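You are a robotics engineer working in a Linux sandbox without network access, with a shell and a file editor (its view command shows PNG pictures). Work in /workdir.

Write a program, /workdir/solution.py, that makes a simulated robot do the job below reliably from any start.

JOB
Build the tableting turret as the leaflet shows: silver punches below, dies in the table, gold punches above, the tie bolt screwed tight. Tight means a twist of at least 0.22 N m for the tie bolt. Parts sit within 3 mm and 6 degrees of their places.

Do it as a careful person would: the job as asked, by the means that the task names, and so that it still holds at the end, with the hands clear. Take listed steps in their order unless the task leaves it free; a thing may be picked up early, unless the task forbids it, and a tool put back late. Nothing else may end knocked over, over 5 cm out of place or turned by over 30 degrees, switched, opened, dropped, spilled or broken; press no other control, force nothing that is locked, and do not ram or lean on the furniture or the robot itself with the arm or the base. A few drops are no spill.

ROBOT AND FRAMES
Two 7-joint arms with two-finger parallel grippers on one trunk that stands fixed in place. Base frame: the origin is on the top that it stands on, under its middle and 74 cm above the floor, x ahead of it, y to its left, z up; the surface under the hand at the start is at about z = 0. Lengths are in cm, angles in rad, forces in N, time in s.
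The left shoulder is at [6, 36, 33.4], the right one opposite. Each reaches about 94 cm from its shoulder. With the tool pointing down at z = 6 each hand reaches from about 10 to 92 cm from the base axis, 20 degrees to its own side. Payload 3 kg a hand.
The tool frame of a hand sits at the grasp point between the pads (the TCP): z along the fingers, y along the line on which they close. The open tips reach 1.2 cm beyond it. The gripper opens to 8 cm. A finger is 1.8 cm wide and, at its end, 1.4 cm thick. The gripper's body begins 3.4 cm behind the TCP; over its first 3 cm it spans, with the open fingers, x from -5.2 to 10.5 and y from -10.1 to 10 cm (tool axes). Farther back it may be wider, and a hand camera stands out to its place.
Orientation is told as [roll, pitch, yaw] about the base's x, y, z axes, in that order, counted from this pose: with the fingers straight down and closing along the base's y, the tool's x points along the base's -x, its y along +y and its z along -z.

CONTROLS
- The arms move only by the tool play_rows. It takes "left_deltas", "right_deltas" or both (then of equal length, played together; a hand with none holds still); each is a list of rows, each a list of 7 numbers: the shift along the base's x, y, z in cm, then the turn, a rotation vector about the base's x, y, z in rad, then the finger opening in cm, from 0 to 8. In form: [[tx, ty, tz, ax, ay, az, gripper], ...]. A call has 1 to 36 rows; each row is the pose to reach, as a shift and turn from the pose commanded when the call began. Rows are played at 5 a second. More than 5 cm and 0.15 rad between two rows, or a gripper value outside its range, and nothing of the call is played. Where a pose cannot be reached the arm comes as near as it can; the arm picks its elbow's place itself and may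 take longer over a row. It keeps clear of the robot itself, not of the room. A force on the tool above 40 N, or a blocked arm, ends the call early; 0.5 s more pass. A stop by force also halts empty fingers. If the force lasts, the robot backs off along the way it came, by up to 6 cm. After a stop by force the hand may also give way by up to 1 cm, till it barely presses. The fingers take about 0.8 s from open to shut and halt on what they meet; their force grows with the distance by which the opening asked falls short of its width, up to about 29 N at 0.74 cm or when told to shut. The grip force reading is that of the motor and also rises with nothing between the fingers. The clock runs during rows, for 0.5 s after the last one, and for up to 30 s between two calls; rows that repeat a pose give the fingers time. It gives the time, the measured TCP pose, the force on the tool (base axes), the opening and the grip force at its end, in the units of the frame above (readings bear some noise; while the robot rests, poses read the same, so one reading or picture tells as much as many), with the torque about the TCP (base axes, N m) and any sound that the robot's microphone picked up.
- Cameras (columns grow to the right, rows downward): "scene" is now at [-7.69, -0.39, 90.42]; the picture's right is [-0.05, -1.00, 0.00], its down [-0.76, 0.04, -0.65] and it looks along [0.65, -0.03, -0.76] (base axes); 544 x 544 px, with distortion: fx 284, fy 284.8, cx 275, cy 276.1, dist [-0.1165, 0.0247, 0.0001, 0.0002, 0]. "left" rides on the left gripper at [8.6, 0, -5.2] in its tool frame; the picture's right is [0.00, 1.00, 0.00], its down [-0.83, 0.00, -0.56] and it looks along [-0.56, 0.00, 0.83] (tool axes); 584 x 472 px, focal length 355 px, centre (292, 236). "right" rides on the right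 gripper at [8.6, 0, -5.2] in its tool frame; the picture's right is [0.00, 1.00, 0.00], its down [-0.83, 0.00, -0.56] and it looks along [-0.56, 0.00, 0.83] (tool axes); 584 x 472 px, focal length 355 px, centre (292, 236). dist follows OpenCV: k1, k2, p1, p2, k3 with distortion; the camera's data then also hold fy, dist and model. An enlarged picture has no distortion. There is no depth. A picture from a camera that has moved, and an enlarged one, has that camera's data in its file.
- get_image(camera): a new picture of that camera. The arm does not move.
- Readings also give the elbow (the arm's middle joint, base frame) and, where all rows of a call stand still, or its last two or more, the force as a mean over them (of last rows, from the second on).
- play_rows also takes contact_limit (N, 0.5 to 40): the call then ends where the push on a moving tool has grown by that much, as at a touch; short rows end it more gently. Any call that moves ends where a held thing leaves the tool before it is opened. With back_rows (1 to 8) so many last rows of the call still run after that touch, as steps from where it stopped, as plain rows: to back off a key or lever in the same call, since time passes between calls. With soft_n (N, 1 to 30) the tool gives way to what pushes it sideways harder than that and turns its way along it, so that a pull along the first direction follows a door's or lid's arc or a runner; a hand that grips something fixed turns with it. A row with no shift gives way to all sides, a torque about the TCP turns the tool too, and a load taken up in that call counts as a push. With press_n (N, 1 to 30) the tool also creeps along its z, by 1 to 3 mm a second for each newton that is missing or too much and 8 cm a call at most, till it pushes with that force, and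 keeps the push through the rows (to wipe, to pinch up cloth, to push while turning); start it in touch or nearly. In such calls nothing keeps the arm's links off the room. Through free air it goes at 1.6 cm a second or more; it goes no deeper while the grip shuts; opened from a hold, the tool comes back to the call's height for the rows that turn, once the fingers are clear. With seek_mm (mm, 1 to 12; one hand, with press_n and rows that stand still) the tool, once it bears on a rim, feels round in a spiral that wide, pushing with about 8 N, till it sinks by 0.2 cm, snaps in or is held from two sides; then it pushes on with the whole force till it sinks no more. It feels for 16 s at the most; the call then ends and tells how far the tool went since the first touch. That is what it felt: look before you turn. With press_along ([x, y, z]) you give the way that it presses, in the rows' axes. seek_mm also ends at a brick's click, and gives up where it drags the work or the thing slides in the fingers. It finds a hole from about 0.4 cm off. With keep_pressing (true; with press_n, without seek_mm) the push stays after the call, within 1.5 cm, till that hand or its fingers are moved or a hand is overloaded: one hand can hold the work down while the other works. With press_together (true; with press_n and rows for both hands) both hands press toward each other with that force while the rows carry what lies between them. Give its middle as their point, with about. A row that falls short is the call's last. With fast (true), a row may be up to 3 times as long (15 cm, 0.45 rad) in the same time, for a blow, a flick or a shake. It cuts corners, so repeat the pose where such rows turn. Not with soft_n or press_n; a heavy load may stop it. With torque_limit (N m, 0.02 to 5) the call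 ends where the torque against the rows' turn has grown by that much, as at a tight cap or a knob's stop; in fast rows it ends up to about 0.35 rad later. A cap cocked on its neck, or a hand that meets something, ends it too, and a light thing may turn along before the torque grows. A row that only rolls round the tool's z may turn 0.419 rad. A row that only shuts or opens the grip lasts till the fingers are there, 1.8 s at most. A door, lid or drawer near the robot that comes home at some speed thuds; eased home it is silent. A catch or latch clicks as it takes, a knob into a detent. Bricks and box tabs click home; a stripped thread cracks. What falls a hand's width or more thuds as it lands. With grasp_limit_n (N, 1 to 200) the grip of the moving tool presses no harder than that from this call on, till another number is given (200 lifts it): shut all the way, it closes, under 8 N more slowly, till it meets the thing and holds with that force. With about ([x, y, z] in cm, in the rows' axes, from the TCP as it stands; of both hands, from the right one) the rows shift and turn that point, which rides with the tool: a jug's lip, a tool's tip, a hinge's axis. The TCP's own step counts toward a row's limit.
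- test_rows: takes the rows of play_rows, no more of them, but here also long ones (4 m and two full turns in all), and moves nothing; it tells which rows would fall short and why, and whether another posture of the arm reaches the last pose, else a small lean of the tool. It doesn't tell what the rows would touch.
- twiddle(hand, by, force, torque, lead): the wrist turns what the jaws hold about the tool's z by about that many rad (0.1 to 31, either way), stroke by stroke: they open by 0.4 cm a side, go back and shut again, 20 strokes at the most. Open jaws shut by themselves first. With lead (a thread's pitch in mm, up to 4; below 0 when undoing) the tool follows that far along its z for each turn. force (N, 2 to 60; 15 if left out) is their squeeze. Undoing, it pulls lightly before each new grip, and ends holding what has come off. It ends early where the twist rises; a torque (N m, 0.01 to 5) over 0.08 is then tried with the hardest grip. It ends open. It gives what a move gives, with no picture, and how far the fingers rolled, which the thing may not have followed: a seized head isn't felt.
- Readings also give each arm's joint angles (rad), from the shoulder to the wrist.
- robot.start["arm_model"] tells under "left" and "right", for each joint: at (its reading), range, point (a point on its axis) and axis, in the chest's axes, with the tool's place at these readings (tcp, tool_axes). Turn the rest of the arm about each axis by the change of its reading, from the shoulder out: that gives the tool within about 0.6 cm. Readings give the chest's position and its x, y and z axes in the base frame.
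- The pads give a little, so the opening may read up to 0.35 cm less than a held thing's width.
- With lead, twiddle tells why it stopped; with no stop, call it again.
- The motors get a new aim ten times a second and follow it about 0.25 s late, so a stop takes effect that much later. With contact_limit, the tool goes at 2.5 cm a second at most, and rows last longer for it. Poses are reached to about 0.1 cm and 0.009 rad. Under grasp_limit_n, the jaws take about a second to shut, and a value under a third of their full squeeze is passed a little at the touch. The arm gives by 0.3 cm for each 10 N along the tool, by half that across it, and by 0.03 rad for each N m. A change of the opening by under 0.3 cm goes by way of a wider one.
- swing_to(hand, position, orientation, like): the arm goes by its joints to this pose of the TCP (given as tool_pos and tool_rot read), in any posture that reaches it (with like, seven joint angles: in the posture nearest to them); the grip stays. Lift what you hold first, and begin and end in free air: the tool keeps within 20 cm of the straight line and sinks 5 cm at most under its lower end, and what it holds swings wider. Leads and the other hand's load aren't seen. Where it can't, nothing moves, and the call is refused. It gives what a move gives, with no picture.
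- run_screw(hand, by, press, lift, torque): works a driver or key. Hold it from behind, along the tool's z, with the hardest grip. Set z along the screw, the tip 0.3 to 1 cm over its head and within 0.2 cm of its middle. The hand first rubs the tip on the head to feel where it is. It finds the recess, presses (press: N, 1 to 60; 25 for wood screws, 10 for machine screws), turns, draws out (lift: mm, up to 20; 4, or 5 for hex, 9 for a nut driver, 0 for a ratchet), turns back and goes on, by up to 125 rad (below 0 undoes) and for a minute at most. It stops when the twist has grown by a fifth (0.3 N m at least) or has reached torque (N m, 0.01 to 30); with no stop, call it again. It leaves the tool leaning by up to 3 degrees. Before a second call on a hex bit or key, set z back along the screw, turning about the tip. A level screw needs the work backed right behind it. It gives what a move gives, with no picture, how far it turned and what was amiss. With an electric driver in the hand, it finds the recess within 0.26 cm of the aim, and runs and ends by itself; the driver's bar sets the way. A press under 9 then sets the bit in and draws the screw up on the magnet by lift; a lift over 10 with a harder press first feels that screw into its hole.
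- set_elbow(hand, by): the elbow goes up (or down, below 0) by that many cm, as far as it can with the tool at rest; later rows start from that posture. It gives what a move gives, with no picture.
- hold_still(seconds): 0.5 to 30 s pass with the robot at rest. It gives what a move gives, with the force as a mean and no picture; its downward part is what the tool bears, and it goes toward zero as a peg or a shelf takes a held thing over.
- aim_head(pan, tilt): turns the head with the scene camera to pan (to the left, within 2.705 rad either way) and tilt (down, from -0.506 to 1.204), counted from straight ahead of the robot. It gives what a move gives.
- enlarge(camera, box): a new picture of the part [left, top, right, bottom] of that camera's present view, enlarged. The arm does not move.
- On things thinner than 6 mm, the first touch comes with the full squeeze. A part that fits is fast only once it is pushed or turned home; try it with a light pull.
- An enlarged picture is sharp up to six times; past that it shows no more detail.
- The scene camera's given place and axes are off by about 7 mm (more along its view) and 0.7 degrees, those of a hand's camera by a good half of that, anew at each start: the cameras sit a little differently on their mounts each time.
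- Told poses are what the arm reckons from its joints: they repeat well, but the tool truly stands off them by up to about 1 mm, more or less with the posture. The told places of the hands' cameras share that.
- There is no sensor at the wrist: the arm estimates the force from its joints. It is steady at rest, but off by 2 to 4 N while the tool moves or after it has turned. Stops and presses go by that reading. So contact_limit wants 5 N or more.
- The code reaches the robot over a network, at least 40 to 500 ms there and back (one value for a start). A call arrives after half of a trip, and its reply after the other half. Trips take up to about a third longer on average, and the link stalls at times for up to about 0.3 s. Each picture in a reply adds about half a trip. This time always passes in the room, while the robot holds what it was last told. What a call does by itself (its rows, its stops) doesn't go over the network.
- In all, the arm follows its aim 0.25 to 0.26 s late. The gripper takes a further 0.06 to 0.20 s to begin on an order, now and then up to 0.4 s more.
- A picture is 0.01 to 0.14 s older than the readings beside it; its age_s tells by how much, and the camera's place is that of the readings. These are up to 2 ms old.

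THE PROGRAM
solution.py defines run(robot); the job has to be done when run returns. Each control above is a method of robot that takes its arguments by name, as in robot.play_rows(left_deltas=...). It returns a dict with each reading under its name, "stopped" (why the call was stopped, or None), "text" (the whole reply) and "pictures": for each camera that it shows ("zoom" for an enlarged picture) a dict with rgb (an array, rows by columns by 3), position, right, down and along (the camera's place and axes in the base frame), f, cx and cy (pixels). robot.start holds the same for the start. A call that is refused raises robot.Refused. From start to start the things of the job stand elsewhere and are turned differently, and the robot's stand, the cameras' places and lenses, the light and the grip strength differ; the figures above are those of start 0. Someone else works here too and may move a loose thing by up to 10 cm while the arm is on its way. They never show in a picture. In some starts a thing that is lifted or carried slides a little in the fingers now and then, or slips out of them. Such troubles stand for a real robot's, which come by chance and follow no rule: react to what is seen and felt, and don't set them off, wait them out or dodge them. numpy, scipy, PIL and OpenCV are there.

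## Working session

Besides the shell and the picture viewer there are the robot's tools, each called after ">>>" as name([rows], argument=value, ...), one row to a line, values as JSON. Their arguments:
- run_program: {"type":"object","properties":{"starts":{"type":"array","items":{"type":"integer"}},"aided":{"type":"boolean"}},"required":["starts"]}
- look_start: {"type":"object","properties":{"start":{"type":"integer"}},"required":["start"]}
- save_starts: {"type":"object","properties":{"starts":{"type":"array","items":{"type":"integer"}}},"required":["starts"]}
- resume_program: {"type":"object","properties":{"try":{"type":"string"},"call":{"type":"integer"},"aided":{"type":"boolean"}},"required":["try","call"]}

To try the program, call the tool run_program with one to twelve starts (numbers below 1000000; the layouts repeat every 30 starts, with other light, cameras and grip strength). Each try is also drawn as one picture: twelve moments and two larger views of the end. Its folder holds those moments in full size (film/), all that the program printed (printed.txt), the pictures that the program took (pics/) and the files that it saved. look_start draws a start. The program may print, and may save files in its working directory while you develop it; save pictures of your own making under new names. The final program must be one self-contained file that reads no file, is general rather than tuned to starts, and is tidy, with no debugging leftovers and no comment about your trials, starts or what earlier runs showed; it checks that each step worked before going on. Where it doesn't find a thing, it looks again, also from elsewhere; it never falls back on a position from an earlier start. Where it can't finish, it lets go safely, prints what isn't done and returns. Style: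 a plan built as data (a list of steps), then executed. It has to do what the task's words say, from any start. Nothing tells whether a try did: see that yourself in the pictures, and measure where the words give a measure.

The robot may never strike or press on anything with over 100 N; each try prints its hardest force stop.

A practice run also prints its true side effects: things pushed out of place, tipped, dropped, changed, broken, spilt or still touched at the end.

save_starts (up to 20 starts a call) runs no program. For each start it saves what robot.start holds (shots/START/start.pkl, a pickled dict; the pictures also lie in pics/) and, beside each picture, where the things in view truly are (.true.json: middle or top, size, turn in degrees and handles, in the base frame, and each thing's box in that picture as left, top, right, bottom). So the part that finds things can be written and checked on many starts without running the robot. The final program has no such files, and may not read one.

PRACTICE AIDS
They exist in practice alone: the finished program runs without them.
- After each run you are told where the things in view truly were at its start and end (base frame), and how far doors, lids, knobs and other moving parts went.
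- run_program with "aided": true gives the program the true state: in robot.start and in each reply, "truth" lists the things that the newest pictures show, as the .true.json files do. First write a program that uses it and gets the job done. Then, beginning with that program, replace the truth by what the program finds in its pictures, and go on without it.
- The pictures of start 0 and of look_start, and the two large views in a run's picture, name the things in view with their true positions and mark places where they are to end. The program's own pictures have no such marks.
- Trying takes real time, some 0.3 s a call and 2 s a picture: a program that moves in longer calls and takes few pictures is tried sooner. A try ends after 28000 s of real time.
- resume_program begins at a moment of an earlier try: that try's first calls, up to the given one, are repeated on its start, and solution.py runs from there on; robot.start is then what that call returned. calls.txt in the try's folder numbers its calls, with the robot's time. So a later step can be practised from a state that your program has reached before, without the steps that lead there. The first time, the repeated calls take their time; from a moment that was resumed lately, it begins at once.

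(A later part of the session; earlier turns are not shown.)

>>> run_program(starts=[92,32,35,37,41,48,44,59,55,70], aided=true)

```text
start 92: the program ran to its end; ended at 3073 s after 991 calls; force stops 0; side effects: none; picture: runs/039_start92/film.png
truly, at the start (base frame, cm): turret base middle [77.4, -1.1, 6.6], turned 99.0 degrees; die table middle [75.5, -18.6, 3.9], turned 105.0 degrees; punch guide middle [86.2, 23.6, 2.2], turned 95.0 degrees; lower punch middle [60.2, -31.2, 7.5], turned 82.0 degrees; ring die middle [88.6, -13.1, 1.1], turned -167.0 degrees; upper punch middle [60.9, -3.5, 7.5], turned 88.0 degrees; lower punch middle [61.0, -25.8, 7.5], turned 82.0 degrees; ring die middle [86.7, -36.1, 1.1], turned -91.0 degrees; upper punch middle [61.1, 2.0, 7.5], turned 88.0 degrees; lower punch middle [61.8, -20.3, 7.5], turned 82.0 degrees; ring die middle [73.9, -36.6, 1.5], turned -60.0 degrees; upper punch middle [61.3, 7.5, 7.5], turned 88.0 degrees; lower punch middle [62.5, -14.9, 7.5], turned 82.0 degrees; ring die middle [51.3, -37.1, 1.1], turned -132.0 degrees; upper punch middle [61.5, 13.0, 7.5], turned 88.0 degrees; tie bolt middle [59.0, 33.4, 1.2], turned -2.0 degrees
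truly, at the end (base frame, cm): turret base middle [73.2, -3.5, 6.6], turned 102.0 degrees; die table middle [73.2, -3.5, 16.3], turned 102.0 degrees; punch guide middle [73.1, -3.5, 21.6], turned 103.0 degrees; lower punch middle [74.0, -7.2, 7.9], turned 104.0 degrees; ring die middle [69.4, -4.3, 14.3], turned -171.0 degrees; upper punch middle [66.2, -9.6, 1.4], turned 15.0 degrees; lower punch middle [72.4, 0.2, 7.9], turned -121.0 degrees; upper punch middle [72.3, 0.2, 21.2], turned 82.0 degrees; lower punch middle [69.5, -4.3, 7.9], turned 107.0 degrees; upper punch middle [76.9, -2.6, 21.2], turned -174.0 degrees; lower punch middle [76.9, -2.7, 7.9], turned 116.0 degrees; upper punch middle [74.0, -7.2, 21.2], turned 49.0 degrees; tie bolt middle [73.2, -3.5, 19.3], turned -13.0 degrees
fit lower punch 2 of 4: the lower punch slipped out of the left hand
find the parts: the lower punch could not be found
check the lower punches: the lower punch could not be found
fit lower punch 4 of 4: the fingers did not close on the lower punch
fit lower punch 4 of 4: the lower punch is not where it should be
fit lower punch 4 of 4: the fingers did not close on the lower punch
fit lower punch 4 of 4: the fingers did not close on the lower punch
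fit lower punch 4 of 4: the fingers did not close on the lower punch
fit the tie bolt: the tie bolt slipped out of the left hand
fit upper punch 4 of 4: the upper punch slipped out of the right hand
fit upper punch 4 of 4: no upper punch can be taken to its seat
fit upper punch 4 of 4: no upper punch can be taken to its seat
fit upper punch 4 of 4: no upper punch can be taken to its seat
fit upper punch 4 of 4: no upper punch can be taken to its seat
fit upper punch 4 of 4: no upper punch can be taken to its seat
Not done: fit upper punch 4 of 4; check the upper punches

start 32: the program ran to its end; ended at 662 s after 320 calls; force stops 0; side effects: none; picture: runs/039_start32/film.png
truly, at the start (base frame, cm): turret base middle [77.4, -1.1, 6.6], turned 99.0 degrees; die table middle [75.5, -18.6, 3.9], turned 105.0 degrees; punch guide middle [86.2, 23.6, 2.2], turned 95.0 degrees; lower punch middle [60.2, -31.2, 7.5], turned 82.0 degrees; ring die middle [88.6, -13.1, 1.1], turned -167.0 degrees; upper punch middle [60.9, -3.5, 7.5], turned 88.0 degrees; lower punch middle [61.0, -25.8, 7.5], turned 82.0 degrees; ring die middle [86.7, -36.1, 1.1], turned -91.0 degrees; upper punch middle [61.1, 2.0, 7.5], turned 88.0 degrees; lower punch middle [61.8, -20.3, 7.5], turned 82.0 degrees; ring die middle [73.9, -36.6, 1.5], turned -60.0 degrees; upper punch middle [61.3, 7.5, 7.5], turned 88.0 degrees; lower punch middle [62.5, -14.9, 7.5], turned 82.0 degrees; ring die middle [51.3, -37.1, 1.1], turned -132.0 degrees; upper punch middle [61.5, 13.0, 7.5], turned 88.0 degrees; tie bolt middle [59.0, 33.4, 1.2], turned -2.0 degrees
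truly, at the end (base frame, cm): turret base middle [73.0, -3.9, 6.6], turned 101.0 degrees; die table middle [72.9, -3.9, 16.3], turned 101.0 degrees; punch guide middle [73.0, -3.9, 21.6], turned 11.0 degrees; lower punch middle [69.2, -4.6, 7.9], turned 86.0 degrees; ring die middle [69.2, -4.6, 14.3], turned -172.0 degrees; upper punch middle [60.9, -3.5, 7.5], turned 88.0 degrees; lower punch middle [73.7, -7.6, 7.9], turned 71.0 degrees; upper punch middle [61.1, 2.0, 7.5], turned 88.0 degrees; lower punch middle [72.3, -0.1, 7.9], turned 114.0 degrees; upper punch middle [61.3, 7.5, 7.5], turned 88.0 degrees; lower punch middle [76.7, -3.2, 7.9], turned 99.0 degrees; upper punch middle [61.5, 13.0, 7.5], turned 88.0 degrees; tie bolt middle [69.8, -33.9, 1.2], turned 155.0 degrees
fit lower punch 1 of 4: the lower punch slipped out of the left hand
fit lower punch 3 of 4: the lower punch slipped out of the left hand
fit the punch guide: the fingers did not close on the punch guide
fit the tie bolt: the tie bolt slipped out of the left hand
screw the tie bolt tight: the tie bolt did not come tight
screw the tie bolt tight: the tie bolt did not come tight
screw the tie bolt tight: the tie bolt did not come tight
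screw the tie bolt tight: the tie bolt did not come tight
screw the tie bolt tight: the tie bolt did not come tight
screw the tie bolt tight: the tie bolt did not come tight
Not done: screw the tie bolt tight; fit upper punch 1 of 4; fit upper punch 2 of 4; fit upper punch 3 of 4; fit upper punch 4 of 4; check the upper punches

start 35: the program ran to its end; ended at 1378 s after 423 calls; force stops 0; side effects: tt low3 on the floor; picture: runs/039_start35/film.png
truly, at the start (base frame, cm): turret base middle [78.8, -0.9, 6.6], turned 116.0 degrees; die table middle [84.6, -20.0, 3.9], turned -95.0 degrees; punch guide middle [80.7, 22.5, 2.2], turned -167.0 degrees; lower punch middle [61.0, -31.3, 7.5], turned 90.0 degrees; ring die middle [70.8, -22.7, 1.1], turned -73.0 degrees; upper punch middle [54.0, -3.4, 7.5], turned 80.0 degrees; lower punch middle [61.0, -25.8, 7.5], turned 90.0 degrees; ring die middle [52.6, -22.6, 1.1], turned -174.0 degrees; upper punch middle [55.0, 2.0, 7.5], turned 80.0 degrees; lower punch middle [61.0, -20.3, 7.5], turned 90.0 degrees; ring die middle [93.1, -42.9, 1.1], turned 166.0 degrees; upper punch middle [55.9, 7.4, 7.5], turned 80.0 degrees; lower punch middle [61.0, -14.8, 7.5], turned 90.0 degrees; ring die middle [64.2, -45.3, 1.1], turned -15.0 degrees; upper punch middle [56.9, 12.8, 7.5], turned 80.0 degrees; tie bolt middle [61.2, 32.2, 1.2], turned -125.0 degrees
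truly, at the end (base frame, cm): turret base middle [72.9, -3.6, 6.6], turned 116.0 degrees; die table middle [84.6, -20.0, 3.9], turned -95.0 degrees; punch guide middle [80.7, 22.5, 2.2], turned -167.0 degrees; lower punch middle [61.0, -31.3, 7.5], turned 90.0 degrees; ring die middle [70.8, -22.7, 1.1], turned -73.0 degrees; upper punch middle [54.0, -3.4, 7.5], turned 80.0 degrees; lower punch middle [61.0, -25.8, 7.5], turned 90.0 degrees; ring die middle [52.6, -22.6, 1.1], turned -174.0 degrees; upper punch middle [55.0, 2.0, 7.5], turned 80.0 degrees; lower punch middle [61.0, -20.3, 7.5], turned 90.0 degrees; ring die middle [93.1, -42.9, 1.1], turned 166.0 degrees; upper punch middle [55.9, 7.4, 7.5], turned 80.0 degrees; ring die middle [64.2, -45.3, 1.1], turned -15.0 degrees; upper punch middle [56.9, 12.8, 7.5], turned 80.0 degrees; tie bolt middle [61.2, 32.2, 1.2], turned -125.0 degrees
fit lower punch 1 of 4: the lower punch slipped out of the left hand
fit lower punch 1 of 4: the lower punch slipped out of the left hand
fit lower punch 1 of 4: the fingers did not close on the lower punch
fit lower punch 1 of 4: the fingers did not close on the lower punch
fit lower punch 1 of 4: the fingers did not close on the lower punch
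fit lower punch 1 of 4: the fingers did not close on the lower punch
Not done: fit lower punch 1 of 4; fit lower punch 2 of 4; fit lower punch 3 of 4; fit lower punch 4 of 4; check the lower punches; fit the die table; check the die table over the punches; fit ring die 1 of 4; fit ring die 2 of 4; fit ring die 3 of 4; fit ring die 4 of 4; check the dies; fit the punch guide; fit the tie bolt; screw the tie bolt tight; fit upper punch 1 of 4; fit upper punch 2 of 4; fit upper punch 3 of 4; fit upper punch 4 of 4; check the upper punches

start 37: the program ran to its end; ended at 952 s after 403 calls; force stops 0; side effects: none; picture: runs/039_start37/film.png
truly, at the start (base frame, cm): turret base middle [76.3, -0.1, 6.6], turned 10.0 degrees; die table middle [78.8, -19.7, 3.9], turned 93.0 degrees; punch guide middle [78.1, 25.5, 2.2], turned 118.0 degrees; lower punch middle [62.4, -31.6, 7.5], turned 96.0 degrees; ring die middle [87.6, -33.0, 1.1], turned 10.0 degrees; upper punch middle [61.1, -1.8, 7.5], turned 108.0 degrees; lower punch middle [61.8, -26.1, 7.5], turned 96.0 degrees; ring die middle [85.0, -48.3, 1.1], turned 41.0 degrees; upper punch middle [59.4, 3.4, 7.5], turned 108.0 degrees; lower punch middle [61.2, -20.6, 7.5], turned 96.0 degrees; ring die middle [56.4, -8.7, 1.1], turned 87.0 degrees; upper punch middle [57.7, 8.7, 7.5], turned 108.0 degrees; lower punch middle [60.6, -15.2, 7.5], turned 96.0 degrees; ring die middle [60.0, -40.4, 1.1], turned 166.0 degrees; upper punch middle [55.9, 13.9, 7.5], turned 108.0 degrees; tie bolt middle [55.7, 36.4, 1.2], turned 45.0 degrees
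truly, at the end (base frame, cm): turret base middle [72.3, 2.8, 6.6], turned 11.0 degrees; die table middle [72.3, 2.8, 16.3], turned 100.0 degrees; punch guide middle [72.3, 2.8, 21.6], turned 100.0 degrees; lower punch middle [68.5, 2.1, 7.9], turned 85.0 degrees; ring die middle [72.9, -0.9, 14.3], turned 111.0 degrees; upper punch middle [68.6, 2.1, 21.2], turned 130.0 degrees; lower punch middle [72.9, -0.9, 7.9], turned 67.0 degrees; ring die middle [68.5, 2.1, 14.3], turned 81.0 degrees; upper punch middle [71.6, 6.6, 21.2], turned 69.0 degrees; lower punch middle [71.6, 6.6, 7.9], turned 132.0 degrees; upper punch middle [76.0, 3.5, 21.2], turned 52.0 degrees; ring die middle [71.6, 6.6, 14.3], turned -157.0 degrees; upper punch middle [72.9, -0.9, 21.2], turned 70.0 degrees; tie bolt middle [72.3, 2.8, 19.3], turned -80.0 degrees
fit lower punch 3 of 4: the lower punch slipped out of the left hand
fit upper punch 1 of 4: the upper punch slipped out of the left hand
fit upper punch 1 of 4: the upper punch slipped out of the right hand
The turret is built.

start 41: the program ran to its end; ended at 773 s after 331 calls; force stops 0; side effects: none; picture: runs/039_start41/film.png
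truly, at the start (base frame, cm): turret base middle [81.9, 5.0, 6.6], turned -86.0 degrees; die table middle [72.6, -14.7, 3.9], turned -95.0 degrees; punch guide middle [84.7, 24.6, 2.2], turned -70.0 degrees; lower punch middle [57.9, -28.8, 7.5], turned 101.0 degrees; ring die middle [58.4, -37.3, 1.1], turned 71.0 degrees; upper punch middle [61.4, 5.9, 7.5], turned 87.0 degrees; lower punch middle [56.9, -23.4, 7.5], turned 101.0 degrees; ring die middle [69.5, -24.9, 1.1], turned 153.0 degrees; upper punch middle [61.7, 11.4, 7.5], turned 87.0 degrees; lower punch middle [55.8, -18.0, 7.5], turned 101.0 degrees; ring die middle [63.6, -49.1, 1.1], turned -102.0 degrees; upper punch middle [62.0, 16.8, 7.5], turned 87.0 degrees; lower punch middle [54.8, -12.6, 7.5], turned 101.0 degrees; ring die middle [88.3, -6.4, 1.1], turned -90.0 degrees; upper punch middle [62.3, 22.3, 7.5], turned 87.0 degrees; tie bolt middle [49.7, 27.4, 1.2], turned 154.0 degrees
truly, at the end (base frame, cm): turret base middle [73.0, 0.5, 6.6], turned -89.0 degrees; die table middle [72.9, 0.5, 16.3], turned -90.0 degrees; punch guide middle [72.9, 0.5, 21.6], turned -89.0 degrees; lower punch middle [69.1, 0.5, 7.9], turned 153.0 degrees; upper punch middle [69.1, 0.5, 21.2], turned 150.0 degrees; lower punch middle [73.0, -3.2, 7.9], turned 78.0 degrees; ring die middle [76.7, 0.6, 14.3], turned -176.0 degrees; upper punch middle [76.7, 0.6, 21.2], turned -24.0 degrees; lower punch middle [76.7, 0.6, 7.9], turned 134.0 degrees; ring die middle [72.9, 4.3, 14.3], turned -74.0 degrees; upper punch middle [73.0, -3.2, 21.2], turned 81.0 degrees; lower punch middle [72.9, 4.3, 7.9], turned 134.0 degrees; upper punch middle [72.9, 4.3, 21.2], turned 58.0 degrees; tie bolt middle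 [73.0, 0.5, 19.3], turned -22.0 degrees
fit lower punch 2 of 4: the lower punch slipped out of the left hand
The turret is built.

start 48: the program ran to its end; ended at 1707 s after 562 calls; force stops 0; side effects: none; picture: runs/039_start48/film.png
truly, at the start (base frame, cm): turret base middle [76.2, 0.1, 6.6], turned 76.0 degrees; die table middle [76.3, -18.8, 3.9], turned 102.0 degrees; punch guide middle [85.0, 23.0, 2.2], turned 103.0 degrees; lower punch middle [62.5, -33.1, 7.5], turned 92.0 degrees; ring die middle [91.5, -29.1, 1.1], turned -41.0 degrees; upper punch middle [54.1, -3.7, 7.5], turned 79.0 degrees; lower punch middle [62.3, -27.6, 7.5], turned 92.0 degrees; ring die middle [52.9, -32.0, 1.1], turned 59.0 degrees; upper punch middle [55.1, 1.7, 7.5], turned 79.0 degrees; lower punch middle [62.1, -22.1, 7.5], turned 92.0 degrees; ring die middle [88.9, -7.9, 1.1], turned 73.0 degrees; upper punch middle [56.2, 7.1, 7.5], turned 79.0 degrees; lower punch middle [62.0, -16.6, 7.5], turned 92.0 degrees; ring die middle [70.2, -34.3, 1.5], turned 60.0 degrees; upper punch middle [57.2, 12.5, 7.5], turned 79.0 degrees; tie bolt middle [52.1, 33.1, 1.2], turned -161.0 degrees
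truly, at the end (base frame, cm): turret base middle [72.3, -2.2, 6.6], turned 75.0 degrees; die table middle [69.5, 37.9, 3.9], turned -105.0 degrees; punch guide middle [85.0, 23.0, 2.2], turned 103.0 degrees; lower punch middle [67.7, -2.7, 10.3], turned 151.0 degrees; ring die middle [91.5, -29.1, 1.1], turned -41.0 degrees; upper punch middle [54.1, -3.7, 7.5], turned 79.0 degrees; lower punch middle [71.3, -5.9, 7.9], turned 106.0 degrees; ring die middle [52.9, -32.0, 1.1], turned 59.0 degrees; upper punch middle [55.1, 1.7, 7.5], turned 79.0 degrees; lower punch middle [73.3, 1.4, 7.9], turned 41.0 degrees; ring die middle [88.9, -7.9, 1.1], turned 73.0 degrees; upper punch middle [56.2, 7.1, 7.5], turned 79.0 degrees; lower punch middle [75.9, -3.2, 7.9], turned -179.0 degrees; ring die middle [71.8, -32.8, 1.5], turned 45.0 degrees; upper punch middle [57.2, 12.5, 7.5], turned 79.0 degrees; tie bolt middle [52.1, 33.1, 1.2], turned -161.0 degrees
fit lower punch 2 of 4: the lower punch slipped out of the left hand
fit lower punch 4 of 4: the lower punch slipped out of the right hand
fit lower punch 4 of 4: no lower punch can be taken to its seat
fit lower punch 4 of 4: no lower punch can be taken to its seat
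fit lower punch 4 of 4: no lower punch can be taken to its seat
fit lower punch 4 of 4: the fingers did not close on the lower punch
fit lower punch 4 of 4: the ring die is not where it should be
Not done: fit lower punch 4 of 4; check the lower punches; fit the die table; check the die table over the punches; fit ring die 1 of 4; fit ring die 2 of 4; fit ring die 3 of 4; fit ring die 4 of 4; check the dies; fit the punch guide; fit the tie bolt; screw the tie bolt tight; fit upper punch 1 of 4; fit upper punch 2 of 4; fit upper punch 3 of 4; fit upper punch 4 of 4; check the upper punches

start 44: the program ran to its end; ended at 1278 s after 447 calls; force stops 0; side effects: none; picture: runs/039_start44/film.png
truly, at the start (base frame, cm): turret base middle [19.0, -1.0, 6.6], turned 140.0 degrees; die table middle [19.1, 18.3, 3.9], turned -89.0 degrees; punch guide middle [24.6, -19.6, 2.2], turned 102.0 degrees; lower punch middle [39.6, 35.5, 7.5], turned -93.0 degrees; ring die middle [7.4, 23.0, 1.1], turned 82.0 degrees; upper punch middle [39.1, 0.3, 7.5], turned -92.0 degrees; lower punch middle [39.3, 30.1, 7.5], turned -93.0 degrees; ring die middle [47.5, 24.9, 1.1], turned -108.0 degrees; upper punch middle [38.9, -5.2, 7.5], turned -92.0 degrees; lower punch middle [39.0, 24.6, 7.5], turned -93.0 degrees; ring die middle [40.1, 47.0, 1.1], turned 91.0 degrees; upper punch middle [38.7, -10.7, 7.5], turned -92.0 degrees; lower punch middle [38.6, 19.1, 7.5], turned -93.0 degrees; ring die middle [57.5, 25.6, 1.1], turned 134.0 degrees; upper punch middle [38.6, -16.2, 7.5], turned -92.0 degrees; tie bolt middle [38.6, -38.3, 1.2], turned -114.0 degrees
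truly, at the end (base frame, cm): turret base middle [19.0, -1.0, 6.6], turned 140.0 degrees; die table middle [18.9, -1.0, 16.3], turned 50.0 degrees; punch guide middle [18.9, -1.0, 21.6], turned 139.0 degrees; lower punch middle [16.0, 1.4, 7.9], turned 83.0 degrees; ring die middle [16.1, 1.4, 14.3], turned 117.0 degrees; upper punch middle [21.4, 1.9, 21.2], turned -114.0 degrees; lower punch middle [16.5, -4.0, 7.9], turned 77.0 degrees; upper punch middle [21.9, -3.5, 21.2], turned -54.0 degrees; upper punch middle [16.5, -3.9, 21.2], turned -143.0 degrees; ring die middle [16.5, -3.9, 14.3], turned -87.0 degrees; upper punch middle [16.1, 1.5, 21.2], turned -54.0 degrees; tie bolt middle [19.0, -1.0, 19.3], turned 73.0 degrees
fit lower punch 1 of 4: the lower punch slipped out of the left hand
fit lower punch 4 of 4: the lower punch slipped out of the right hand
fit the tie bolt: the tie bolt slipped out of the left hand
fit the tie bolt: the tie bolt slipped out of the left hand
The turret is built.

start 59: the program ran to its end; ended at 1318 s after 532 calls; force stops 2, the hardest at 40 N; side effects: none; picture: runs/039_start59/film.png
truly, at the start (base frame, cm): turret base middle [80.8, -1.3, 6.6], turned -103.0 degrees; die table middle [72.3, -18.7, 3.9], turned -173.0 degrees; punch guide middle [82.9, 18.1, 2.2], turned -142.0 degrees; lower punch middle [60.0, -33.1, 7.5], turned 109.0 degrees; ring die middle [87.7, -18.1, 1.1], turned 134.0 degrees; upper punch middle [65.2, -2.5, 7.5], turned 92.0 degrees; lower punch middle [58.2, -27.9, 7.5], turned 109.0 degrees; ring die middle [58.2, -42.9, 1.1], turned 17.0 degrees; upper punch middle [65.0, 3.0, 7.5], turned 92.0 degrees; lower punch middle [56.4, -22.7, 7.5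], turned 109.0 degrees; ring die middle [76.6, -48.8, 1.1], turned 99.0 degrees; upper punch middle [64.9, 8.5, 7.5], turned 92.0 degrees; lower punch middle [54.6, -17.5, 7.5], turned 109.0 degrees; ring die middle [70.0, -48.6, 1.1], turned -55.0 degrees; upper punch middle [64.7, 14.0, 7.5], turned 92.0 degrees; tie bolt middle [58.6, -7.4, 1.2], turned -106.0 degrees
truly, at the end (base frame, cm): turret base middle [76.0, -9.2, 6.6], turned -102.0 degrees; die table middle [75.9, -9.2, 16.2], turned 78.0 degrees; punch guide middle [75.9, -9.2, 21.6], turned -104.0 degrees; lower punch middle [72.3, -8.4, 7.9], turned 170.0 degrees; upper punch middle [72.3, -8.3, 21.2], turned 69.0 degrees; lower punch middle [79.6, -10.0, 7.9], turned 168.0 degrees; ring die middle [75.1, -12.9, 14.3], turned 51.0 degrees; upper punch middle [79.6, -10.1, 21.2], turned 179.0 degrees; lower punch middle [75.1, -12.9, 7.9], turned 121.0 degrees; ring die middle [79.7, -10.0, 14.3], turned 112.0 degrees; upper punch middle [75.1, -12.9, 21.2], turned 56.0 degrees; lower punch middle [76.7, -5.5, 7.9], turned 50.0 degrees; upper punch middle [76.8, -5.5, 21.2], turned 61.0 degrees; tie bolt middle [76.0, -9.2, 19.3], turned 72.0 degrees
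fit lower punch 1 of 4: the lower punch slipped out of the right hand
fit lower punch 1 of 4: the lower punch slipped out of the right hand
fit lower punch 2 of 4: the fingers did not close on the lower punch
fit lower punch 2 of 4: the fingers did not close on the lower punch
fit lower punch 2 of 4: the lower punch slipped out of the right hand
The turret is built.

start 55: the program ran to its end; ended at 1927 s after 614 calls; force stops 0; side effects: none; picture: runs/039_start55/film.png
truly, at the start (base frame, cm): turret base middle [74.5, -3.0, 6.6], turned 90.0 degrees; die table middle [75.0, -19.5, 3.9], turned 102.0 degrees; punch guide middle [73.2, 12.5, 2.2], turned 101.0 degrees; lower punch middle [58.3, -32.5, 7.5], turned 76.0 degrees; ring die middle [87.8, -28.3, 1.1], turned 28.0 degrees; upper punch middle [59.0, -3.8, 7.5], turned 92.0 degrees; lower punch middle [59.7, -27.1, 7.5], turned 76.0 degrees; ring die middle [93.9, -32.8, 1.1], turned -155.0 degrees; upper punch middle [58.9, 1.7, 7.5], turned 92.0 degrees; lower punch middle [61.0, -21.8, 7.5], turned 76.0 degrees; ring die middle [46.8, -28.2, 1.1], turned -175.0 degrees; upper punch middle [58.7, 7.2, 7.5], turned 92.0 degrees; lower punch middle [62.4, -16.5, 7.5], turned 76.0 degrees; ring die middle [65.5, -46.3, 1.1], turned 25.0 degrees; upper punch middle [58.5, 12.7, 7.5], turned 92.0 degrees; tie bolt middle [73.6, 27.0, 1.2], turned 88.0 degrees
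truly, at the end (base frame, cm): turret base middle [74.5, -3.0, 6.6], turned 90.0 degrees; die table middle [75.0, -19.5, 3.9], turned 102.0 degrees; punch guide middle [55.2, 38.0, 2.2], turned 118.0 degrees; lower punch middle [74.4, 0.8, 7.9], turned -165.0 degrees; ring die middle [87.8, -28.3, 1.1], turned 28.0 degrees; upper punch middle [59.0, -3.8, 7.5], turned 92.0 degrees; lower punch middle [74.5, -6.8, 7.9], turned 90.0 degrees; ring die middle [93.9, -32.8, 1.1], turned -155.0 degrees; upper punch middle [58.9, 1.7, 7.5], turned 92.0 degrees; lower punch middle [79.8, 5.4, 1.1], turned -94.0 degrees; ring die middle [46.8, -28.2, 1.1], turned -175.0 degrees; upper punch middle [58.7, 7.2, 7.5], turned 92.0 degrees; lower punch middle [78.3, -3.0, 7.9], turned -53.0 degrees; ring die middle [53.3, -46.0, 1.1], turned 26.0 degrees; upper punch middle [58.5, 12.7, 7.5], turned 92.0 degrees; tie bolt middle [64.6, 36.5, 1.2], turned 177.0 degrees
fit lower punch 1 of 4: the lower punch slipped out of the left hand
fit lower punch 1 of 4: the lower punch slipped out of the left hand
fit lower punch 2 of 4: the lower punch slipped out of the left hand
fit lower punch 2 of 4: no lower punch can be taken to its seat
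fit lower punch 2 of 4: the fingers did not close on the lower punch
fit lower punch 4 of 4: no lower punch can be taken to its seat
fit lower punch 4 of 4: no lower punch can be taken to its seat
fit lower punch 4 of 4: no lower punch can be taken to its seat
fit lower punch 4 of 4: no lower punch can be taken to its seat
fit lower punch 4 of 4: no lower punch can be taken to its seat
fit lower punch 4 of 4: no lower punch can be taken to its seat
Not done: fit lower punch 4 of 4; check the lower punches; fit the die table; check the die table over the punches; fit ring die 1 of 4; fit ring die 2 of 4; fit ring die 3 of 4; fit ring die 4 of 4; check the dies; fit the punch guide; fit the tie bolt; screw the tie bolt tight; fit upper punch 1 of 4; fit upper punch 2 of 4; fit upper punch 3 of 4; fit upper punch 4 of 4; check the upper punches

start 70: the program ran to its end; ended at 1102 s after 388 calls; force stops 0; side effects: none; picture: runs/039_start70/film.png
truly, at the start (base frame, cm): turret base middle [24.8, -7.4, 6.6], turned -92.0 degrees; die table middle [28.8, 9.6, 3.9], turned -74.0 degrees; punch guide middle [22.6, -29.0, 2.2], turned -164.0 degrees; lower punch middle [44.1, 22.7, 7.5], turned -90.0 degrees; ring die middle [8.4, 9.8, 1.1], turned -11.0 degrees; upper punch middle [38.5, -16.7, 7.5], turned -92.0 degrees; lower punch middle [44.2, 17.2, 7.5], turned -90.0 degrees; ring die middle [36.1, 32.0, 1.1], turned 115.0 degrees; upper punch middle [38.3, -22.2, 7.5], turned -92.0 degrees; lower punch middle [44.2, 11.7, 7.5], turned -90.0 degrees; ring die middle [15.2, 3.6, 1.1], turned -6.0 degrees; upper punch middle [38.1, -27.7, 7.5], turned -92.0 degrees; lower punch middle [44.2, 6.2, 7.5], turned -90.0 degrees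; ring die middle [27.4, 28.2, 1.5], turned 146.0 degrees; upper punch middle [37.9, -33.2, 7.5], turned -92.0 degrees; tie bolt middle [45.9, -29.9, 1.2], turned 175.0 degrees
truly, at the end (base frame, cm): turret base middle [24.8, -7.4, 6.6], turned -92.0 degrees; die table middle [24.8, -7.5, 16.3], turned -92.0 degrees; punch guide middle [24.8, -7.5, 21.6], turned 86.0 degrees; lower punch middle [21.0, -7.3, 7.9], turned -178.0 degrees; ring die middle [25.0, -3.7, 14.3], turned 41.0 degrees; upper punch middle [28.6, -7.7, 21.2], turned -14.0 degrees; lower punch middle [25.0, -3.6, 7.9], turned -124.0 degrees; upper punch middle [25.0, -3.7, 21.2], turned -111.0 degrees; upper punch middle [24.5, -11.3, 21.2], turned -79.0 degrees; ring die middle [21.0, -7.3, 14.3], turned 48.0 degrees; upper punch middle [21.0, -7.2, 21.2], turned -177.0 degrees; tie bolt middle [24.8, -7.4, 19.3], turned -72.0 degrees
fit ring die 2 of 4: the ring die is not where it should be
fit ring die 4 of 4: the ring die did not go in
The turret is built.
```

```bash
cd /workdir; for r in 92; do echo "== $r"; grep -E "FAULT|examined|found|TROUBLE|nudge|shut.*" runs/039_start$r/debug.txt | grep -vE "shut (1\.[01]|2\.[89]|3\.[0-9]|0\.9)" | cut -c1-210 | head -90; done
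```

```text
== 92
[73 194s cpu143] FAULT drop lower punch 0.38 [68.4, -5.2, 14.3]
[75 198s cpu143] TROUBLE the lower punch slipped out of the left hand 
[80 206s cpu157]    examined [68.7, -3.0, 6.7] [([74.0, -7.2, 10.7], 0, 0.57), ([70.7, -4.6, 7.3], 14, 0.55), ([70.7, -4.6, 7.3], 14, 0.55)]
[98 263s cpu173]    examined [50.9, 6.8, 1.1] [([51.3, 7.5, 1.1], 92, 0.45), ([51.2, 7.1, 0.6], 94, 0.41), ([51.2, 7.2, 0.6], 94, 0.41)]
[112 306s cpu184]    examined [65.1, -30.2, 5.6] [([63.9, -27.9, 1.2], 92, 0.38), ([67.0, -29.9, 8.6], 105, 0.36), ([63.9, -27.9, 1.2], 92, 0.33)]
[116 320s cpu191]    examined [53.6, -25.5, 5.6] [([52.0, -26.3, 6.7], 0, 0.42), ([52.0, -26.1, 6.5], 4, 0.38), ([52.0, -26.1, 6.5], 4, 0.38)]
[131 370s cpu200] TROUBLE the lower punch could not be found 
[136 382s cpu216]    examined [68.7, -3.0, 6.7] [([69.4, -4.3, 7.9], 0, 0.75), ([70.1, -3.8, 7.7], 11, 0.69), ([70.1, -3.8, 7.7], 11, 0.69)]
[143 414s cpu227]    examined [51.3, 7.0, 1.1] [([51.0, 7.0, 0.3], 89, 0.5), ([51.0, 7.0, 0.3], 89, 0.5), ([51.0, 7.0, 0.3], 89, 0.5)]
[154 448s cpu245]    examined [75.2, -3.5, 5.6] [([73.9, -7.2, 10.4], 0, 0.59), ([72.3, 0.3, 8.7], 0, 0.53), ([69.4, -4.3, 7.9], 0, 0.39)]
[173 515s cpu264]    examined [65.2, -30.2, 5.6] [([63.9, -27.9, 1.1], 92, 0.42), ([67.0, -29.8, 8.7], 102, 0.37), ([64.0, -27.9, 1.1], 90, 0.35)]
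[173 515s cpu264]    found lower punch [69.4, -4.28, 7.87] lean 0.0 True ('off', [-0.8, -0.48, -2.13], 'tilt', 18)
[212 607s cpu287]    examined [69.5, -4.3, 7.9] [([69.5, -4.3, 7.9], 0, 0.41), ([69.4, -4.7, 7.9], 0, 0.41), ([64.5, 2.8, 1.1], 92, 0.22)]
[221 635s cpu302]    examined [70.1, -0.3, 5.6] [([69.5, -4.3, 7.9], 0, 0.67), ([74.4, -2.9, 5.8], 79, 0.45), ([74.3, -2.3, 5.6], 92, 0.43)]
[228 658s cpu312]    examined [78.7, -30.1, 1.1] [([78.0, -30.4, 0.4], 91, 0.51), ([78.0, -30.4, 0.5], 91, 0.5), ([72.4, -36.8, 1.1], 92, 0.49)]
[236 685s cpu324]    examined [64.7, 0.2, 5.6] [([69.5, -4.3, 7.9], 0, 0.5), ([57.1, 3.8, 5.5], 82, 0.22), ([64.4, 0.0, 5.6], 92, 0.22)]
[245 714s cpu337]    examined [51.0, 6.9, 1.1] [([51.1, 7.1, 0.4], 92, 0.46), ([51.1, 7.0, 0.3], 91, 0.46), ([51.1, 7.0, 0.3], 91, 0.45)]
[250 730s cpu345]    examined [50.3, 7.5, 5.6] [([51.1, 7.0, 0.3], 93, 0.53), ([51.1, 7.2, 0.2], 92, 0.53), ([51.0, 3.9, 0.3], 78, 0.4)]
[259 761s cpu357]    examined [76.9, -11.2, 5.6] [([67.1, -13.6, 6.7], 0, 0.15), ([65.8, -19.8, 4.3], 98, 0.14), ([73.3, -8.6, 7.3], 75, 0.12)]
[267 789s cpu372]    examined [78.9, -44.2, 1.1] [([79.0, -44.0, 0.2], 91, 0.54), ([78.4, -44.1, 1.1], 92, 0.52), ([78.9, -44.0, 0.2], 91, 0.5)]
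[272 810s cpu382]    examined [65.8, -27.9, 5.6] [([64.9, -21.0, 1.1], 95, 0.32), ([60.2, -24.0, 7.5], 18, 0.31), ([60.2, -24.0, 7.5], 18, 0.31)]
[286 856s cpu401]    examined [81.2, -44.6, 5.5] [([78.8, -44.0, 0.0], 91, 0.51), ([79.0, -44.0, 0.1], 91, 0.5), ([79.0, -44.3, 1.1], 92, 0.49)]
[289 875s cpu402] TROUBLE the lower punch could not be found 
[293 883s cpu411]    examined [69.5, -4.3, 7.9] [([70.1, -4.1, 7.9], 5, 0.61), ([70.1, -4.1, 7.9], 5, 0.61), ([70.5, -3.8, 8.3], 10, 0.6)]
[322 974s cpu438]    examined [78.9, -44.2, 1.1] [([78.9, -44.0, 0.2], 91, 0.54), ([78.4, -44.0, 0.1], 91, 0.54), ([78.4, -44.0, 1.1], 92, 0.52)]
[327 991s cpu447]    examined [65.7, -28.0, 5.6] [([63.9, -27.6, 1.0], 92, 0.47), ([64.0, -27.6, 1.0], 92, 0.42), ([63.9, -27.9, 0.9], 95, 0.4)]
[341 1034s cpu462]    examined [81.2, -44.6, 5.5] [([78.8, -44.0, 0.2], 92, 0.54), ([78.8, -44.1, 0.1], 93, 0.54), ([78.8, -44.0, 0.1], 93, 0.52)]
[341 1034s cpu462]    found lower punch [70.13, -4.14, 7.89] lean 4.62 False ('off', [-0.07, -0.34, -2.11], 'tilt', 18)
[346 1056s cpu468]    shut 1.89 err [0.09, 0.02, 0.06] F [1.4, -3.0, 0.0]
[346 1056s cpu468] TROUBLE the fingers did not close on the lower punch 
[353 1069s cpu478]    examined [70.4, -3.8, 7.9] [([70.2, -4.0, 7.5], 9, 0.61), ([70.2, -4.0, 7.5], 9, 0.61), ([69.5, -4.3, 7.9], 0, 0.48)]
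[362 1098s cpu498]    examined [70.6, 3.6, 5.6] [([69.5, -4.4, 10.8], 0, 0.72), ([69.3, -4.3, 10.8], 2, 0.63), ([69.3, -4.3, 10.8], 2, 0.63)]
[369 1128s cpu513]    examined [78.8, -30.1, 1.1] [([78.3, -30.3, 0.4], 91, 0.51), ([78.1, -30.3, 0.4], 91, 0.49), ([72.5, -37.8, 1.1], 92, 0.49)]
[374 1149s cpu528]    examined [67.6, -18.7, 5.6] [([64.4, -24.9, 1.0], 92, 0.4), ([64.7, -22.1, 1.2], 92, 0.39), ([64.2, -25.7, 1.3], 93, 0.37)]
[381 1178s cpu542]    examined [64.6, 0.1, 5.6] [([69.5, -4.3, 7.9], 0, 0.54), ([65.6, 0.6, 1.7], 80, 0.27), ([71.7, -1.7, 5.3], 103, 0.25)]
[387 1202s cpu556]    examined [58.4, -17.9, 5.6] [([62.5, -14.8, 9.7], 0, 0.41), ([55.4, -21.7, 8.4], 86, 0.39), ([57.7, -25.1, 1.1], 92, 0.37)]
[393 1225s cpu568]    examined [50.9, 6.9, 1.1] [([51.1, 6.7, 0.2], 92, 0.54), ([51.1, 6.7, 0.2], 94, 0.54), ([51.2, 2.5, -0.2], 84, 0.54)]
[397 1240s cpu579]    examined [49.9, 6.5, 5.6] [([51.1, 7.0, 0.3], 92, 0.51), ([51.1, 7.0, 0.3], 93, 0.5), ([51.2, 6.6, -0.1], 90, 0.49)]
[407 1276s cpu589]    examined [76.9, -11.2, 5.6] [([74.0, -9.4, 5.6], 92, 0.19), ([71.8, 0.4, 5.7], 92, 0.06), ([71.1, 0.6, 2.9], 96, 0.0)]
[416 1302s cpu601]    examined [65.2, -30.1, 5.7] [([63.9, -27.9, 1.1], 92, 0.49), ([63.8, -27.9, 1.5], 92, 0.46), ([67.0, -30.0, 8.6], 104, 0.39)]
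[426 1339s cpu616]    examined [57.2, -28.0, 5.6] [([50.4, -22.2, 0.1], 93, 0.4), ([50.7, -22.7, 1.1], 92, 0.39), ([61.0, -25.7, 9.1], 0, 0.39)]
[436 1375s cpu628]    examined [79.0, -44.0, 1.1] [([78.9, -44.1, 0.2], 91, 0.54), ([78.7, -44.1, 0.2], 90, 0.53), ([79.5, -44.0, 0.3], 89, 0.52)]
[440 1390s cpu639]    examined [81.2, -44.6, 5.6] [([78.8, -44.0, 0.1], 92, 0.56), ([78.8, -44.0, 0.1], 92, 0.55), ([72.5, -38.0, 1.1], 92, 0.53)]
[443 1408s cpu640]    found lower punch [70.16, -4.02, 7.52] lean 9.28 False ('off', [-0.04, -0.12, -2.48], 'tilt', 17)
[445 1419s cpu648] TROUBLE the lower punch is not where it should be 
[450 1430s cpu653]    examined [70.2, -4.0, 7.5] [([69.6, -4.3, 8.2], 9, 0.79), ([69.6, -4.3, 8.2], 9, 0.79), ([69.5, -4.3, 7.9], 0, 0.75)]
[459 1454s cpu662]    examined [64.7, 0.5, 5.6] [([69.5, -4.4, 10.7], 0, 0.55), ([64.5, 0.4, 5.6], 92, 0.24), ([65.2, 5.5, 5.4], 92, 0.22)]
[473 1494s cpu672]    examined [51.2, 6.8, 1.1] [([51.3, 7.0, 1.1], 92, 0.37), ([51.2, 7.2, 0.7], 91, 0.36), ([51.2, 7.2, 0.8], 92, 0.35)]
[486 1534s cpu683]    examined [78.9, -44.2, 1.1] [([78.4, -44.1, 1.0], 92, 0.53), ([78.9, -44.0, 0.2], 91, 0.52), ([79.0, -44.0, 0.2], 91, 0.52)]
[486 1534s cpu683]    found lower punch [69.57, -4.29, 8.17] lean 8.56 False ('off', [-0.63, -0.39, -1.83], 'tilt', 17)
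[492 1558s cpu689]    shut 1.85 err [-0.01, -0.02, 0.02] F [-0.2, 0.4, 0.3]
[492 1558s cpu689] TROUBLE the fingers did not close on the lower punch 
[499 1572s cpu696]    examined [70.3, -3.7, 8.2] [([70.3, -4.1, 8.2], 9, 0.65), ([70.7, -4.6, 8.2], 13, 0.64), ([70.7, -4.6, 8.2], 13, 0.64)]
[508 1597s cpu704]    examined [47.7, 16.7, 1.1] [([52.3, 8.3, 6.7], 0, 0.29), ([51.4, 6.4, 1.1], 92, 0.28), ([51.4, 7.0, 0.7], 89, 0.28)]
[512 1610s cpu716]    examined [70.7, 3.5, 5.5] [([74.1, -1.6, 6.5], 74, 0.51), ([74.2, -1.3, 5.5], 92, 0.43), ([69.5, -4.3, 7.9], 0, 0.42)]
[519 1637s cpu731]    examined [67.6, -18.8, 5.5] [([60.3, -12.9, 9.6], 10, 0.38), ([60.3, -12.9, 9.6], 10, 0.38), ([65.1, -19.3, 1.1], 92, 0.37)]
[523 1656s cpu739]    examined [61.8, -18.2, 5.6] [([62.5, -14.8, 9.1], 0, 0.43), ([63.7, -14.1, 9.4], 12, 0.42), ([63.7, -14.1, 9.4], 12, 0.42)]
[530 1681s cpu754]    examined [64.6, -0.1, 5.6] [([69.5, -4.3, 7.9], 0, 0.6), ([71.3, -4.5, 5.6], 92, 0.28), ([65.8, 0.6, 2.1], 83, 0.26)]
[536 1706s cpu767]    examined [58.4, -17.8, 5.6] [([55.4, -21.9, 8.2], 86, 0.38), ([55.5, -21.9, 8.3], 86, 0.38), ([55.9, -16.4, 8.9], 101, 0.35)]
[540 1723s cpu777]    examined [57.1, -25.7, 5.6] [([60.2, -31.2, 9.6], 0, 0.37), ([61.5, -30.3, 9.2], 10, 0.33), ([61.5, -30.3, 9.2], 10, 0.33)]
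[546 1745s cpu789]    examined [49.9, 6.6, 5.6] [([51.2, 6.6, 0.1], 91, 0.55), ([51.3, 3.7, -0.3], 86, 0.54), ([51.0, 6.4, 0.5], 89, 0.52)]
[553 1772s cpu802]    examined [86.7, -41.1, 5.6] [([78.3, -44.1, 0.1], 89, 0.54), ([78.4, -44.1, 0.1], 89, 0.54), ([78.3, -44.2, 0.1], 89, 0.53)]
[560 1798s cpu812]    examined [76.9, -11.3, 5.6] [([67.5, -7.0, 1.6], 78, 0.19), ([68.4, -6.4, 1.1], 92, 0.18), ([72.8, -12.0, 1.1], 90, 0.17)]
[569 1826s cpu824]    examined [65.2, -30.2, 5.7] [([64.0, -27.9, 1.1], 92, 0.51), ([64.0, -27.9, 1.1], 90, 0.47), ([63.8, -27.9, 1.3], 91, 0.45)]
[586 1884s cpu844]    examined [78.9, -44.0, 1.1] [([78.6, -44.2, 0.1], 89, 0.56), ([78.7, -44.2, 0.1], 89, 0.55), ([78.6, -44.2, 0.1], 89, 0.54)]
[590 1902s cpu855]    examined [81.1, -44.6, 5.6] [([78.9, -44.0, 0.1], 92, 0.54), ([78.8, -44.0, 0.1], 91, 0.54), ([79.0, -44.0, 0.1], 92, 0.52)]
[593 1920s cpu856]    found lower punch [70.35, -4.12, 8.17] lean 8.56 False ('off', [0.15, -0.22, -1.83], 'tilt', 16)
[598 1937s cpu863]    shut 1.85 err [-0.06, 0.2, 0.05] F [-1.4, 3.6, 2.0]
[598 1937s cpu863] TROUBLE the fingers did not close on the lower punch 
[604 1948s cpu871]    examined [70.5, -4.0, 8.2] [([70.4, -3.7, 7.5], 12, 0.63), ([70.4, -3.7, 7.5], 12, 0.63), ([70.4, -3.7, 7.5], 11, 0.62)]
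[632 2031s cpu898]    examined [65.2, -30.0, 5.6] [([64.0, -27.9, 1.1], 89, 0.43), ([63.8, -27.9, 1.4], 92, 0.43), ([63.8, -27.9, 1.5], 91, 0.42)]
[642 2065s cpu915]    examined [57.2, -28.0, 5.6] [([50.4, -22.1, -0.1], 94, 0.45), ([50.3, -22.2, -0.1], 94, 0.44), ([50.9, -22.5, 1.1], 92, 0.4)]
[653 2108s cpu931]    examined [79.1, -44.0, 1.1] [([79.0, -44.1, 0.3], 90, 0.58), ([79.0, -44.1, 0.2], 91, 0.57), ([78.7, -44.2, 0.1], 89, 0.54)]
[657 2126s cpu943]    examined [81.1, -44.7, 5.5] [([78.8, -44.1, 0.1], 95, 0.53), ([78.9, -43.9, 1.1], 92, 0.5), ([79.4, -44.0, 0.2], 88, 0.49)]
[660 2144s cpu945]    found lower punch [70.4, -3.72, 7.47] lean 11.79 False ('off', [0.2, 0.28, -2.53], 'tilt', 15)
[665 2165s cpu954]    shut 1.85 err [-0.07, -0.13, 0.12] F [1.0, -1.6, 0.7]
[665 2165s cpu954] TROUBLE the fingers did not close on the lower punch 
[671 2174s cpu967]    examined [70.3, -3.4, 7.5] [([70.0, -3.8, 8.0], 8, 0.92), ([70.0, -3.8, 8.0], 8, 0.92), ([70.0, -3.8, 8.0], 8, 0.92)]
[679 2203s cpu984]    examined [74.3, -1.7, 5.6] [([70.1, -3.8, 8.0], 7, 0.88), ([70.1, -3.8, 8.0], 7, 0.88), ([70.1, -3.8, 8.0], 7, 0.88)]
[679 2203s cpu984]    found lower punch [70.01, -3.77, 7.97] lean 7.67 False ('off', [-0.09, 0.03, 0.07], 'tilt', 8)
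[811 2477s cpu1023] FAULT drop tie bolt 0.55 [75.4, 14.7, 25.2]
[813 2482s cpu1023] TROUBLE the tie bolt slipped out of the left hand 
[820 2494s cpu1029]    examined [74.5, 7.4, 6.8] [([74.8, 18.9, 1.2], 83, 0.63), ([74.6, 18.9, 1.2], 84, 0.58), ([74.6, 18.9, 1.2], 84, 0.58)]
[827 2514s cpu1036]    examined [74.6, 18.9, 0.9] [([74.7, 18.9, 1.2], 83, 0.82), ([74.8, 18.9, 1.3], 83, 0.79), ([74.8, 18.9, 1.3], 83, 0.78)]
[827 2514s cpu1036]    found tie bolt [74.68, 18.89, 1.2] lean 83.3 False ('off', [-0.12, -0.01, -0.0], 'tilt', 83)
[860 2707s cpu1048]    shut 2.44 err [0.0, 0.04, -0.0] F [-0.4, 0.5, 1.9]
[878 2760s cpu1053]    shut 1.85 err [-0.01, -0.05, -0.09] F [-0.9, -1.1, 0.0]
[895 2796s cpu1058]    shut 1.85 err [0.04, -0.0, 0.01] F [-0.9, -0.6, -1.0]
[911 2829s cpu1061]    shut 1.85 err [-0.05, -0.0, 0.07] F [-1.6, -0.4, 1.1]
[913 2833s cpu1062] FAULT drop upper punch 0.41 [64.0, -4.8, 24.4]
```

```bash
cd /workdir; for r in 32 59; do echo "== $r"; grep -E "FAULT|examined|found|TROUBLE|nudge|rest tie" runs/039_start$r/debug.txt | cut -c1-200 | head -36; done
```

```text
== 32
[60 154s cpu140] FAULT drop lower punch 0.94 [76.8, -3.3, 14.5]
[62 158s cpu140] TROUBLE the lower punch slipped out of the left hand 
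[67 164s cpu155]    examined [76.8, -3.3, 6.7] [([76.7, -3.3, 7.9], 0, 0.95), ([72.1, -4.2, 5.9], 96, 0.43), ([72.1, -4.1, 5.6], 92, 0.42)]
[67 164s cpu155]    found lower punch [76.74, -3.28, 7.87] lean 0.0 True ('off', [0.04, -0.08, -0.03], 'tilt', 0)
[90 222s cpu167] FAULT drop lower punch 1 [73.7, -7.8, 13.3]
[92 226s cpu167] TROUBLE the lower punch slipped out of the left hand 
[98 235s cpu176]    examined [73.7, -7.8, 6.7] [([73.8, -7.7, 7.9], 0, 0.97), ([73.8, -7.7, 7.9], 0, 0.85), ([73.8, -7.7, 7.9], 0, 0.85)]
[98 235s cpu176]    found lower punch [73.75, -7.74, 7.87] lean 0.0 True ('off', [0.05, -0.14, -0.03], 'tilt', 0)
[212 445s cpu204] TROUBLE the fingers did not close on the punch guide 
[219 456s cpu207]    examined [86.2, 23.5, 2.2] [([87.5, 16.9, 2.2], 0, 1.0), ([87.5, 16.9, 2.2], 0, 0.95), ([87.5, 16.9, 2.2], 0, 0.95)]
[219 456s cpu207]    found punch guide [87.49, 16.93, 2.2] lean 0.0 False ('off', [0.09, -0.17, 0.0], 'tilt', 0, 'yaw', np.float64(-0.1))
[248 509s cpu215] FAULT drop tie bolt 0.69 [72.7, 0.1, 31.7]
[250 513s cpu215] TROUBLE the tie bolt slipped out of the left hand 
[257 525s cpu218]    examined [72.8, -1.5, 6.8] [([73.0, -4.0, 20.1], 0, 0.78)]
[273 559s cpu230]    examined [69.9, -34.0, 1.5] [([69.9, -34.0, 1.5], 83, 0.69), ([69.8, -34.0, 1.4], 84, 0.65), ([69.8, -34.0, 1.4], 84, 0.65)]
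[278 574s cpu238]    examined [84.7, -34.9, 1.1] [([84.8, -35.6, 1.1], 83, 0.45), ([78.0, -30.9, 1.5], 83, 0.43), ([77.7, -31.0, 1.1], 90, 0.42)]
[283 590s cpu241]    found tie bolt [73.05, -3.99, 19.85] lean 0.0 True ('off', [3.25, 29.91, 18.65], 'tilt', 83)
[289 603s cpu241] TROUBLE the tie bolt did not come tight 
[295 614s cpu241] TROUBLE the tie bolt did not come tight 
[301 625s cpu242] TROUBLE the tie bolt did not come tight 
[307 636s cpu242] TROUBLE the tie bolt did not come tight 
[313 647s cpu242] TROUBLE the tie bolt did not come tight 
[319 658s cpu243] TROUBLE the tie bolt did not come tight 
== 59
[74 184s cpu136] FAULT drop lower punch 0.57 [74.7, -21.0, 13.2]
[76 188s cpu136] TROUBLE the lower punch slipped out of the right hand 
[82 198s cpu152]    examined [76.6, -16.7, 6.7] [([69.2, -16.2, 1.7], 95, 0.94), ([69.4, -16.5, 1.1], 92, 0.91), ([69.2, -16.5, 0.9], 101, 0.84)]
[82 198s cpu152]    found lower punch [69.16, -16.18, 1.66] lean 95.02 False ('off', [-0.14, 0.12, 0.56], 'tilt', 92)
[89 239s cpu187] FAULT drop lower punch 0.37 [69.3, -21.6, 12.8]
[91 244s cpu187] TROUBLE the lower punch slipped out of the right hand 
[97 253s cpu195]    examined [73.4, -17.0, 6.7] [([69.3, -21.6, 6.7], 0, 0.95), ([69.3, -21.6, 6.8], 0, 0.9), ([69.3, -21.6, 6.8], 0, 0.9)]
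[97 253s cpu195]    found lower punch [69.34, -21.63, 6.67] lean 0.0 False ('off', [-0.16, -0.03, -0.03], 'tilt', 0)
[119 306s cpu208] TROUBLE the fingers did not close on the lower punch 
[126 318s cpu217]    examined [69.0, -16.1, 1.7] [([69.4, -16.0, 1.7], 95, 0.94), ([69.6, -16.2, 1.8], 94, 0.82), ([69.6, -16.1, 1.9], 94, 0.82)]
[126 318s cpu217]    found lower punch [69.41, -15.98, 1.66] lean 95.02 False ('off', [-0.09, 0.02, 0.66], 'tilt', 92)
[132 347s cpu227] TROUBLE the fingers did not close on the lower punch 
[139 358s cpu237]    examined [69.2, -15.9, 1.7] [([69.9, -15.2, 1.7], 95, 0.8), ([69.9, -15.3, 1.8], 95, 0.76), ([70.1, -15.3, 1.8], 94, 0.69)]
[146 382s cpu253]    examined [69.5, -14.9, 5.6] [([70.1, -15.3, 1.6], 92, 0.77), ([70.1, -15.3, 1.6], 93, 0.77), ([70.1, -15.3, 1.6], 93, 0.76)]
[158 420s cpu272]    examined [57.1, -19.1, 5.6] [([70.2, -15.4, 1.3], 91, 0.54), ([70.2, -15.4, 1.3], 91, 0.54), ([70.2, -15.3, 1.1], 92, 0.53)]
[164 438s cpu286]    examined [69.3, -18.5, 5.6] [([70.1, -15.2, 1.1], 92, 0.84), ([70.1, -15.2, 1.2], 92, 0.81), ([70.1, -15.2, 1.3], 93, 0.81)]
[177 480s cpu302]    examined [47.9, 11.2, 1.1] [([48.3, 12.0, 1.1], 92, 0.46), ([48.2, 11.3, 0.5], 86, 0.41), ([48.3, 12.0, 0.8], 90, 0.38)]
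[177 480s cpu302]    found lower punch [70.12, -15.21, 1.07] lean 91.78 False ('off', [0.12, 0.09, -0.03], 'tilt', 92)
[185 513s cpu311] FAULT drop lower punch 0.41 [71.2, -7.6, 14.4]
[187 516s cpu311] TROUBLE the lower punch slipped out of the right hand 
[192 524s cpu323]    examined [72.2, -6.7, 6.7] [([74.6, -11.9, 7.7], 48, 0.73), ([75.1, -13.0, 7.9], 0, 0.57), ([75.3, -13.2, 7.9], 5, 0.54)]
[198 546s cpu337]    examined [75.0, -14.2, 1.1] [([69.7, -15.9, 0.2], 91, 0.55), ([75.1, -13.0, 9.7], 0, 0.5), ([69.5, -16.0, -0.1], 91, 0.47)]
[203 565s cpu350]    examined [75.0, -13.4, 5.6] [([72.2, -8.5, 7.9], 0, 0.55), ([74.8, -12.0, 6.9], 50, 0.54), ([79.7, -14.1, 3.7], 87, 0.37)]
[219 610s cpu367]    examined [47.9, 11.7, 1.1] [([48.3, 12.0, 1.1], 92, 0.46), ([48.3, 12.0, 0.9], 89, 0.38), ([48.3, 12.0, 0.8], 92, 0.38)]
[219 610s cpu367]    found lower punch [74.56, -11.94, 7.72] lean 48.31 False ('off', [-0.04, 0.16, 0.02], 'tilt', 46)
[282 737s cpu398]    drag nudge [66.69, -10.74, 0.0] [-0.71, -0.71, 0.0] 6.5 0.11
[292 759s cpu410]    examined [66.9, -18.4, 1.1] [([68.8, -17.6, 1.3], 91, 0.92), ([68.8, -17.6, 1.4], 91, 0.92), ([68.8, -17.6, 1.3], 92, 0.92)]
[292 759s cpu410]    found lower punch [68.85, -17.59, 1.33] lean 91.13 False ('off', [0.15, -0.09, 0.33], 'tilt', 92)
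[451 1043s cpu448]    rest tie bolt 0.77 moved [-0.0, 0.01, 0.04] ('off', [-0.17, -0.06, 0.05], 'tilt', 0)
[460 1170s cpu448]    rest tie bolt 0.94 moved [0.04, -0.02, 0.01] ('off', [-0.18, 0.05, 0.03], 'tilt', 0)
```

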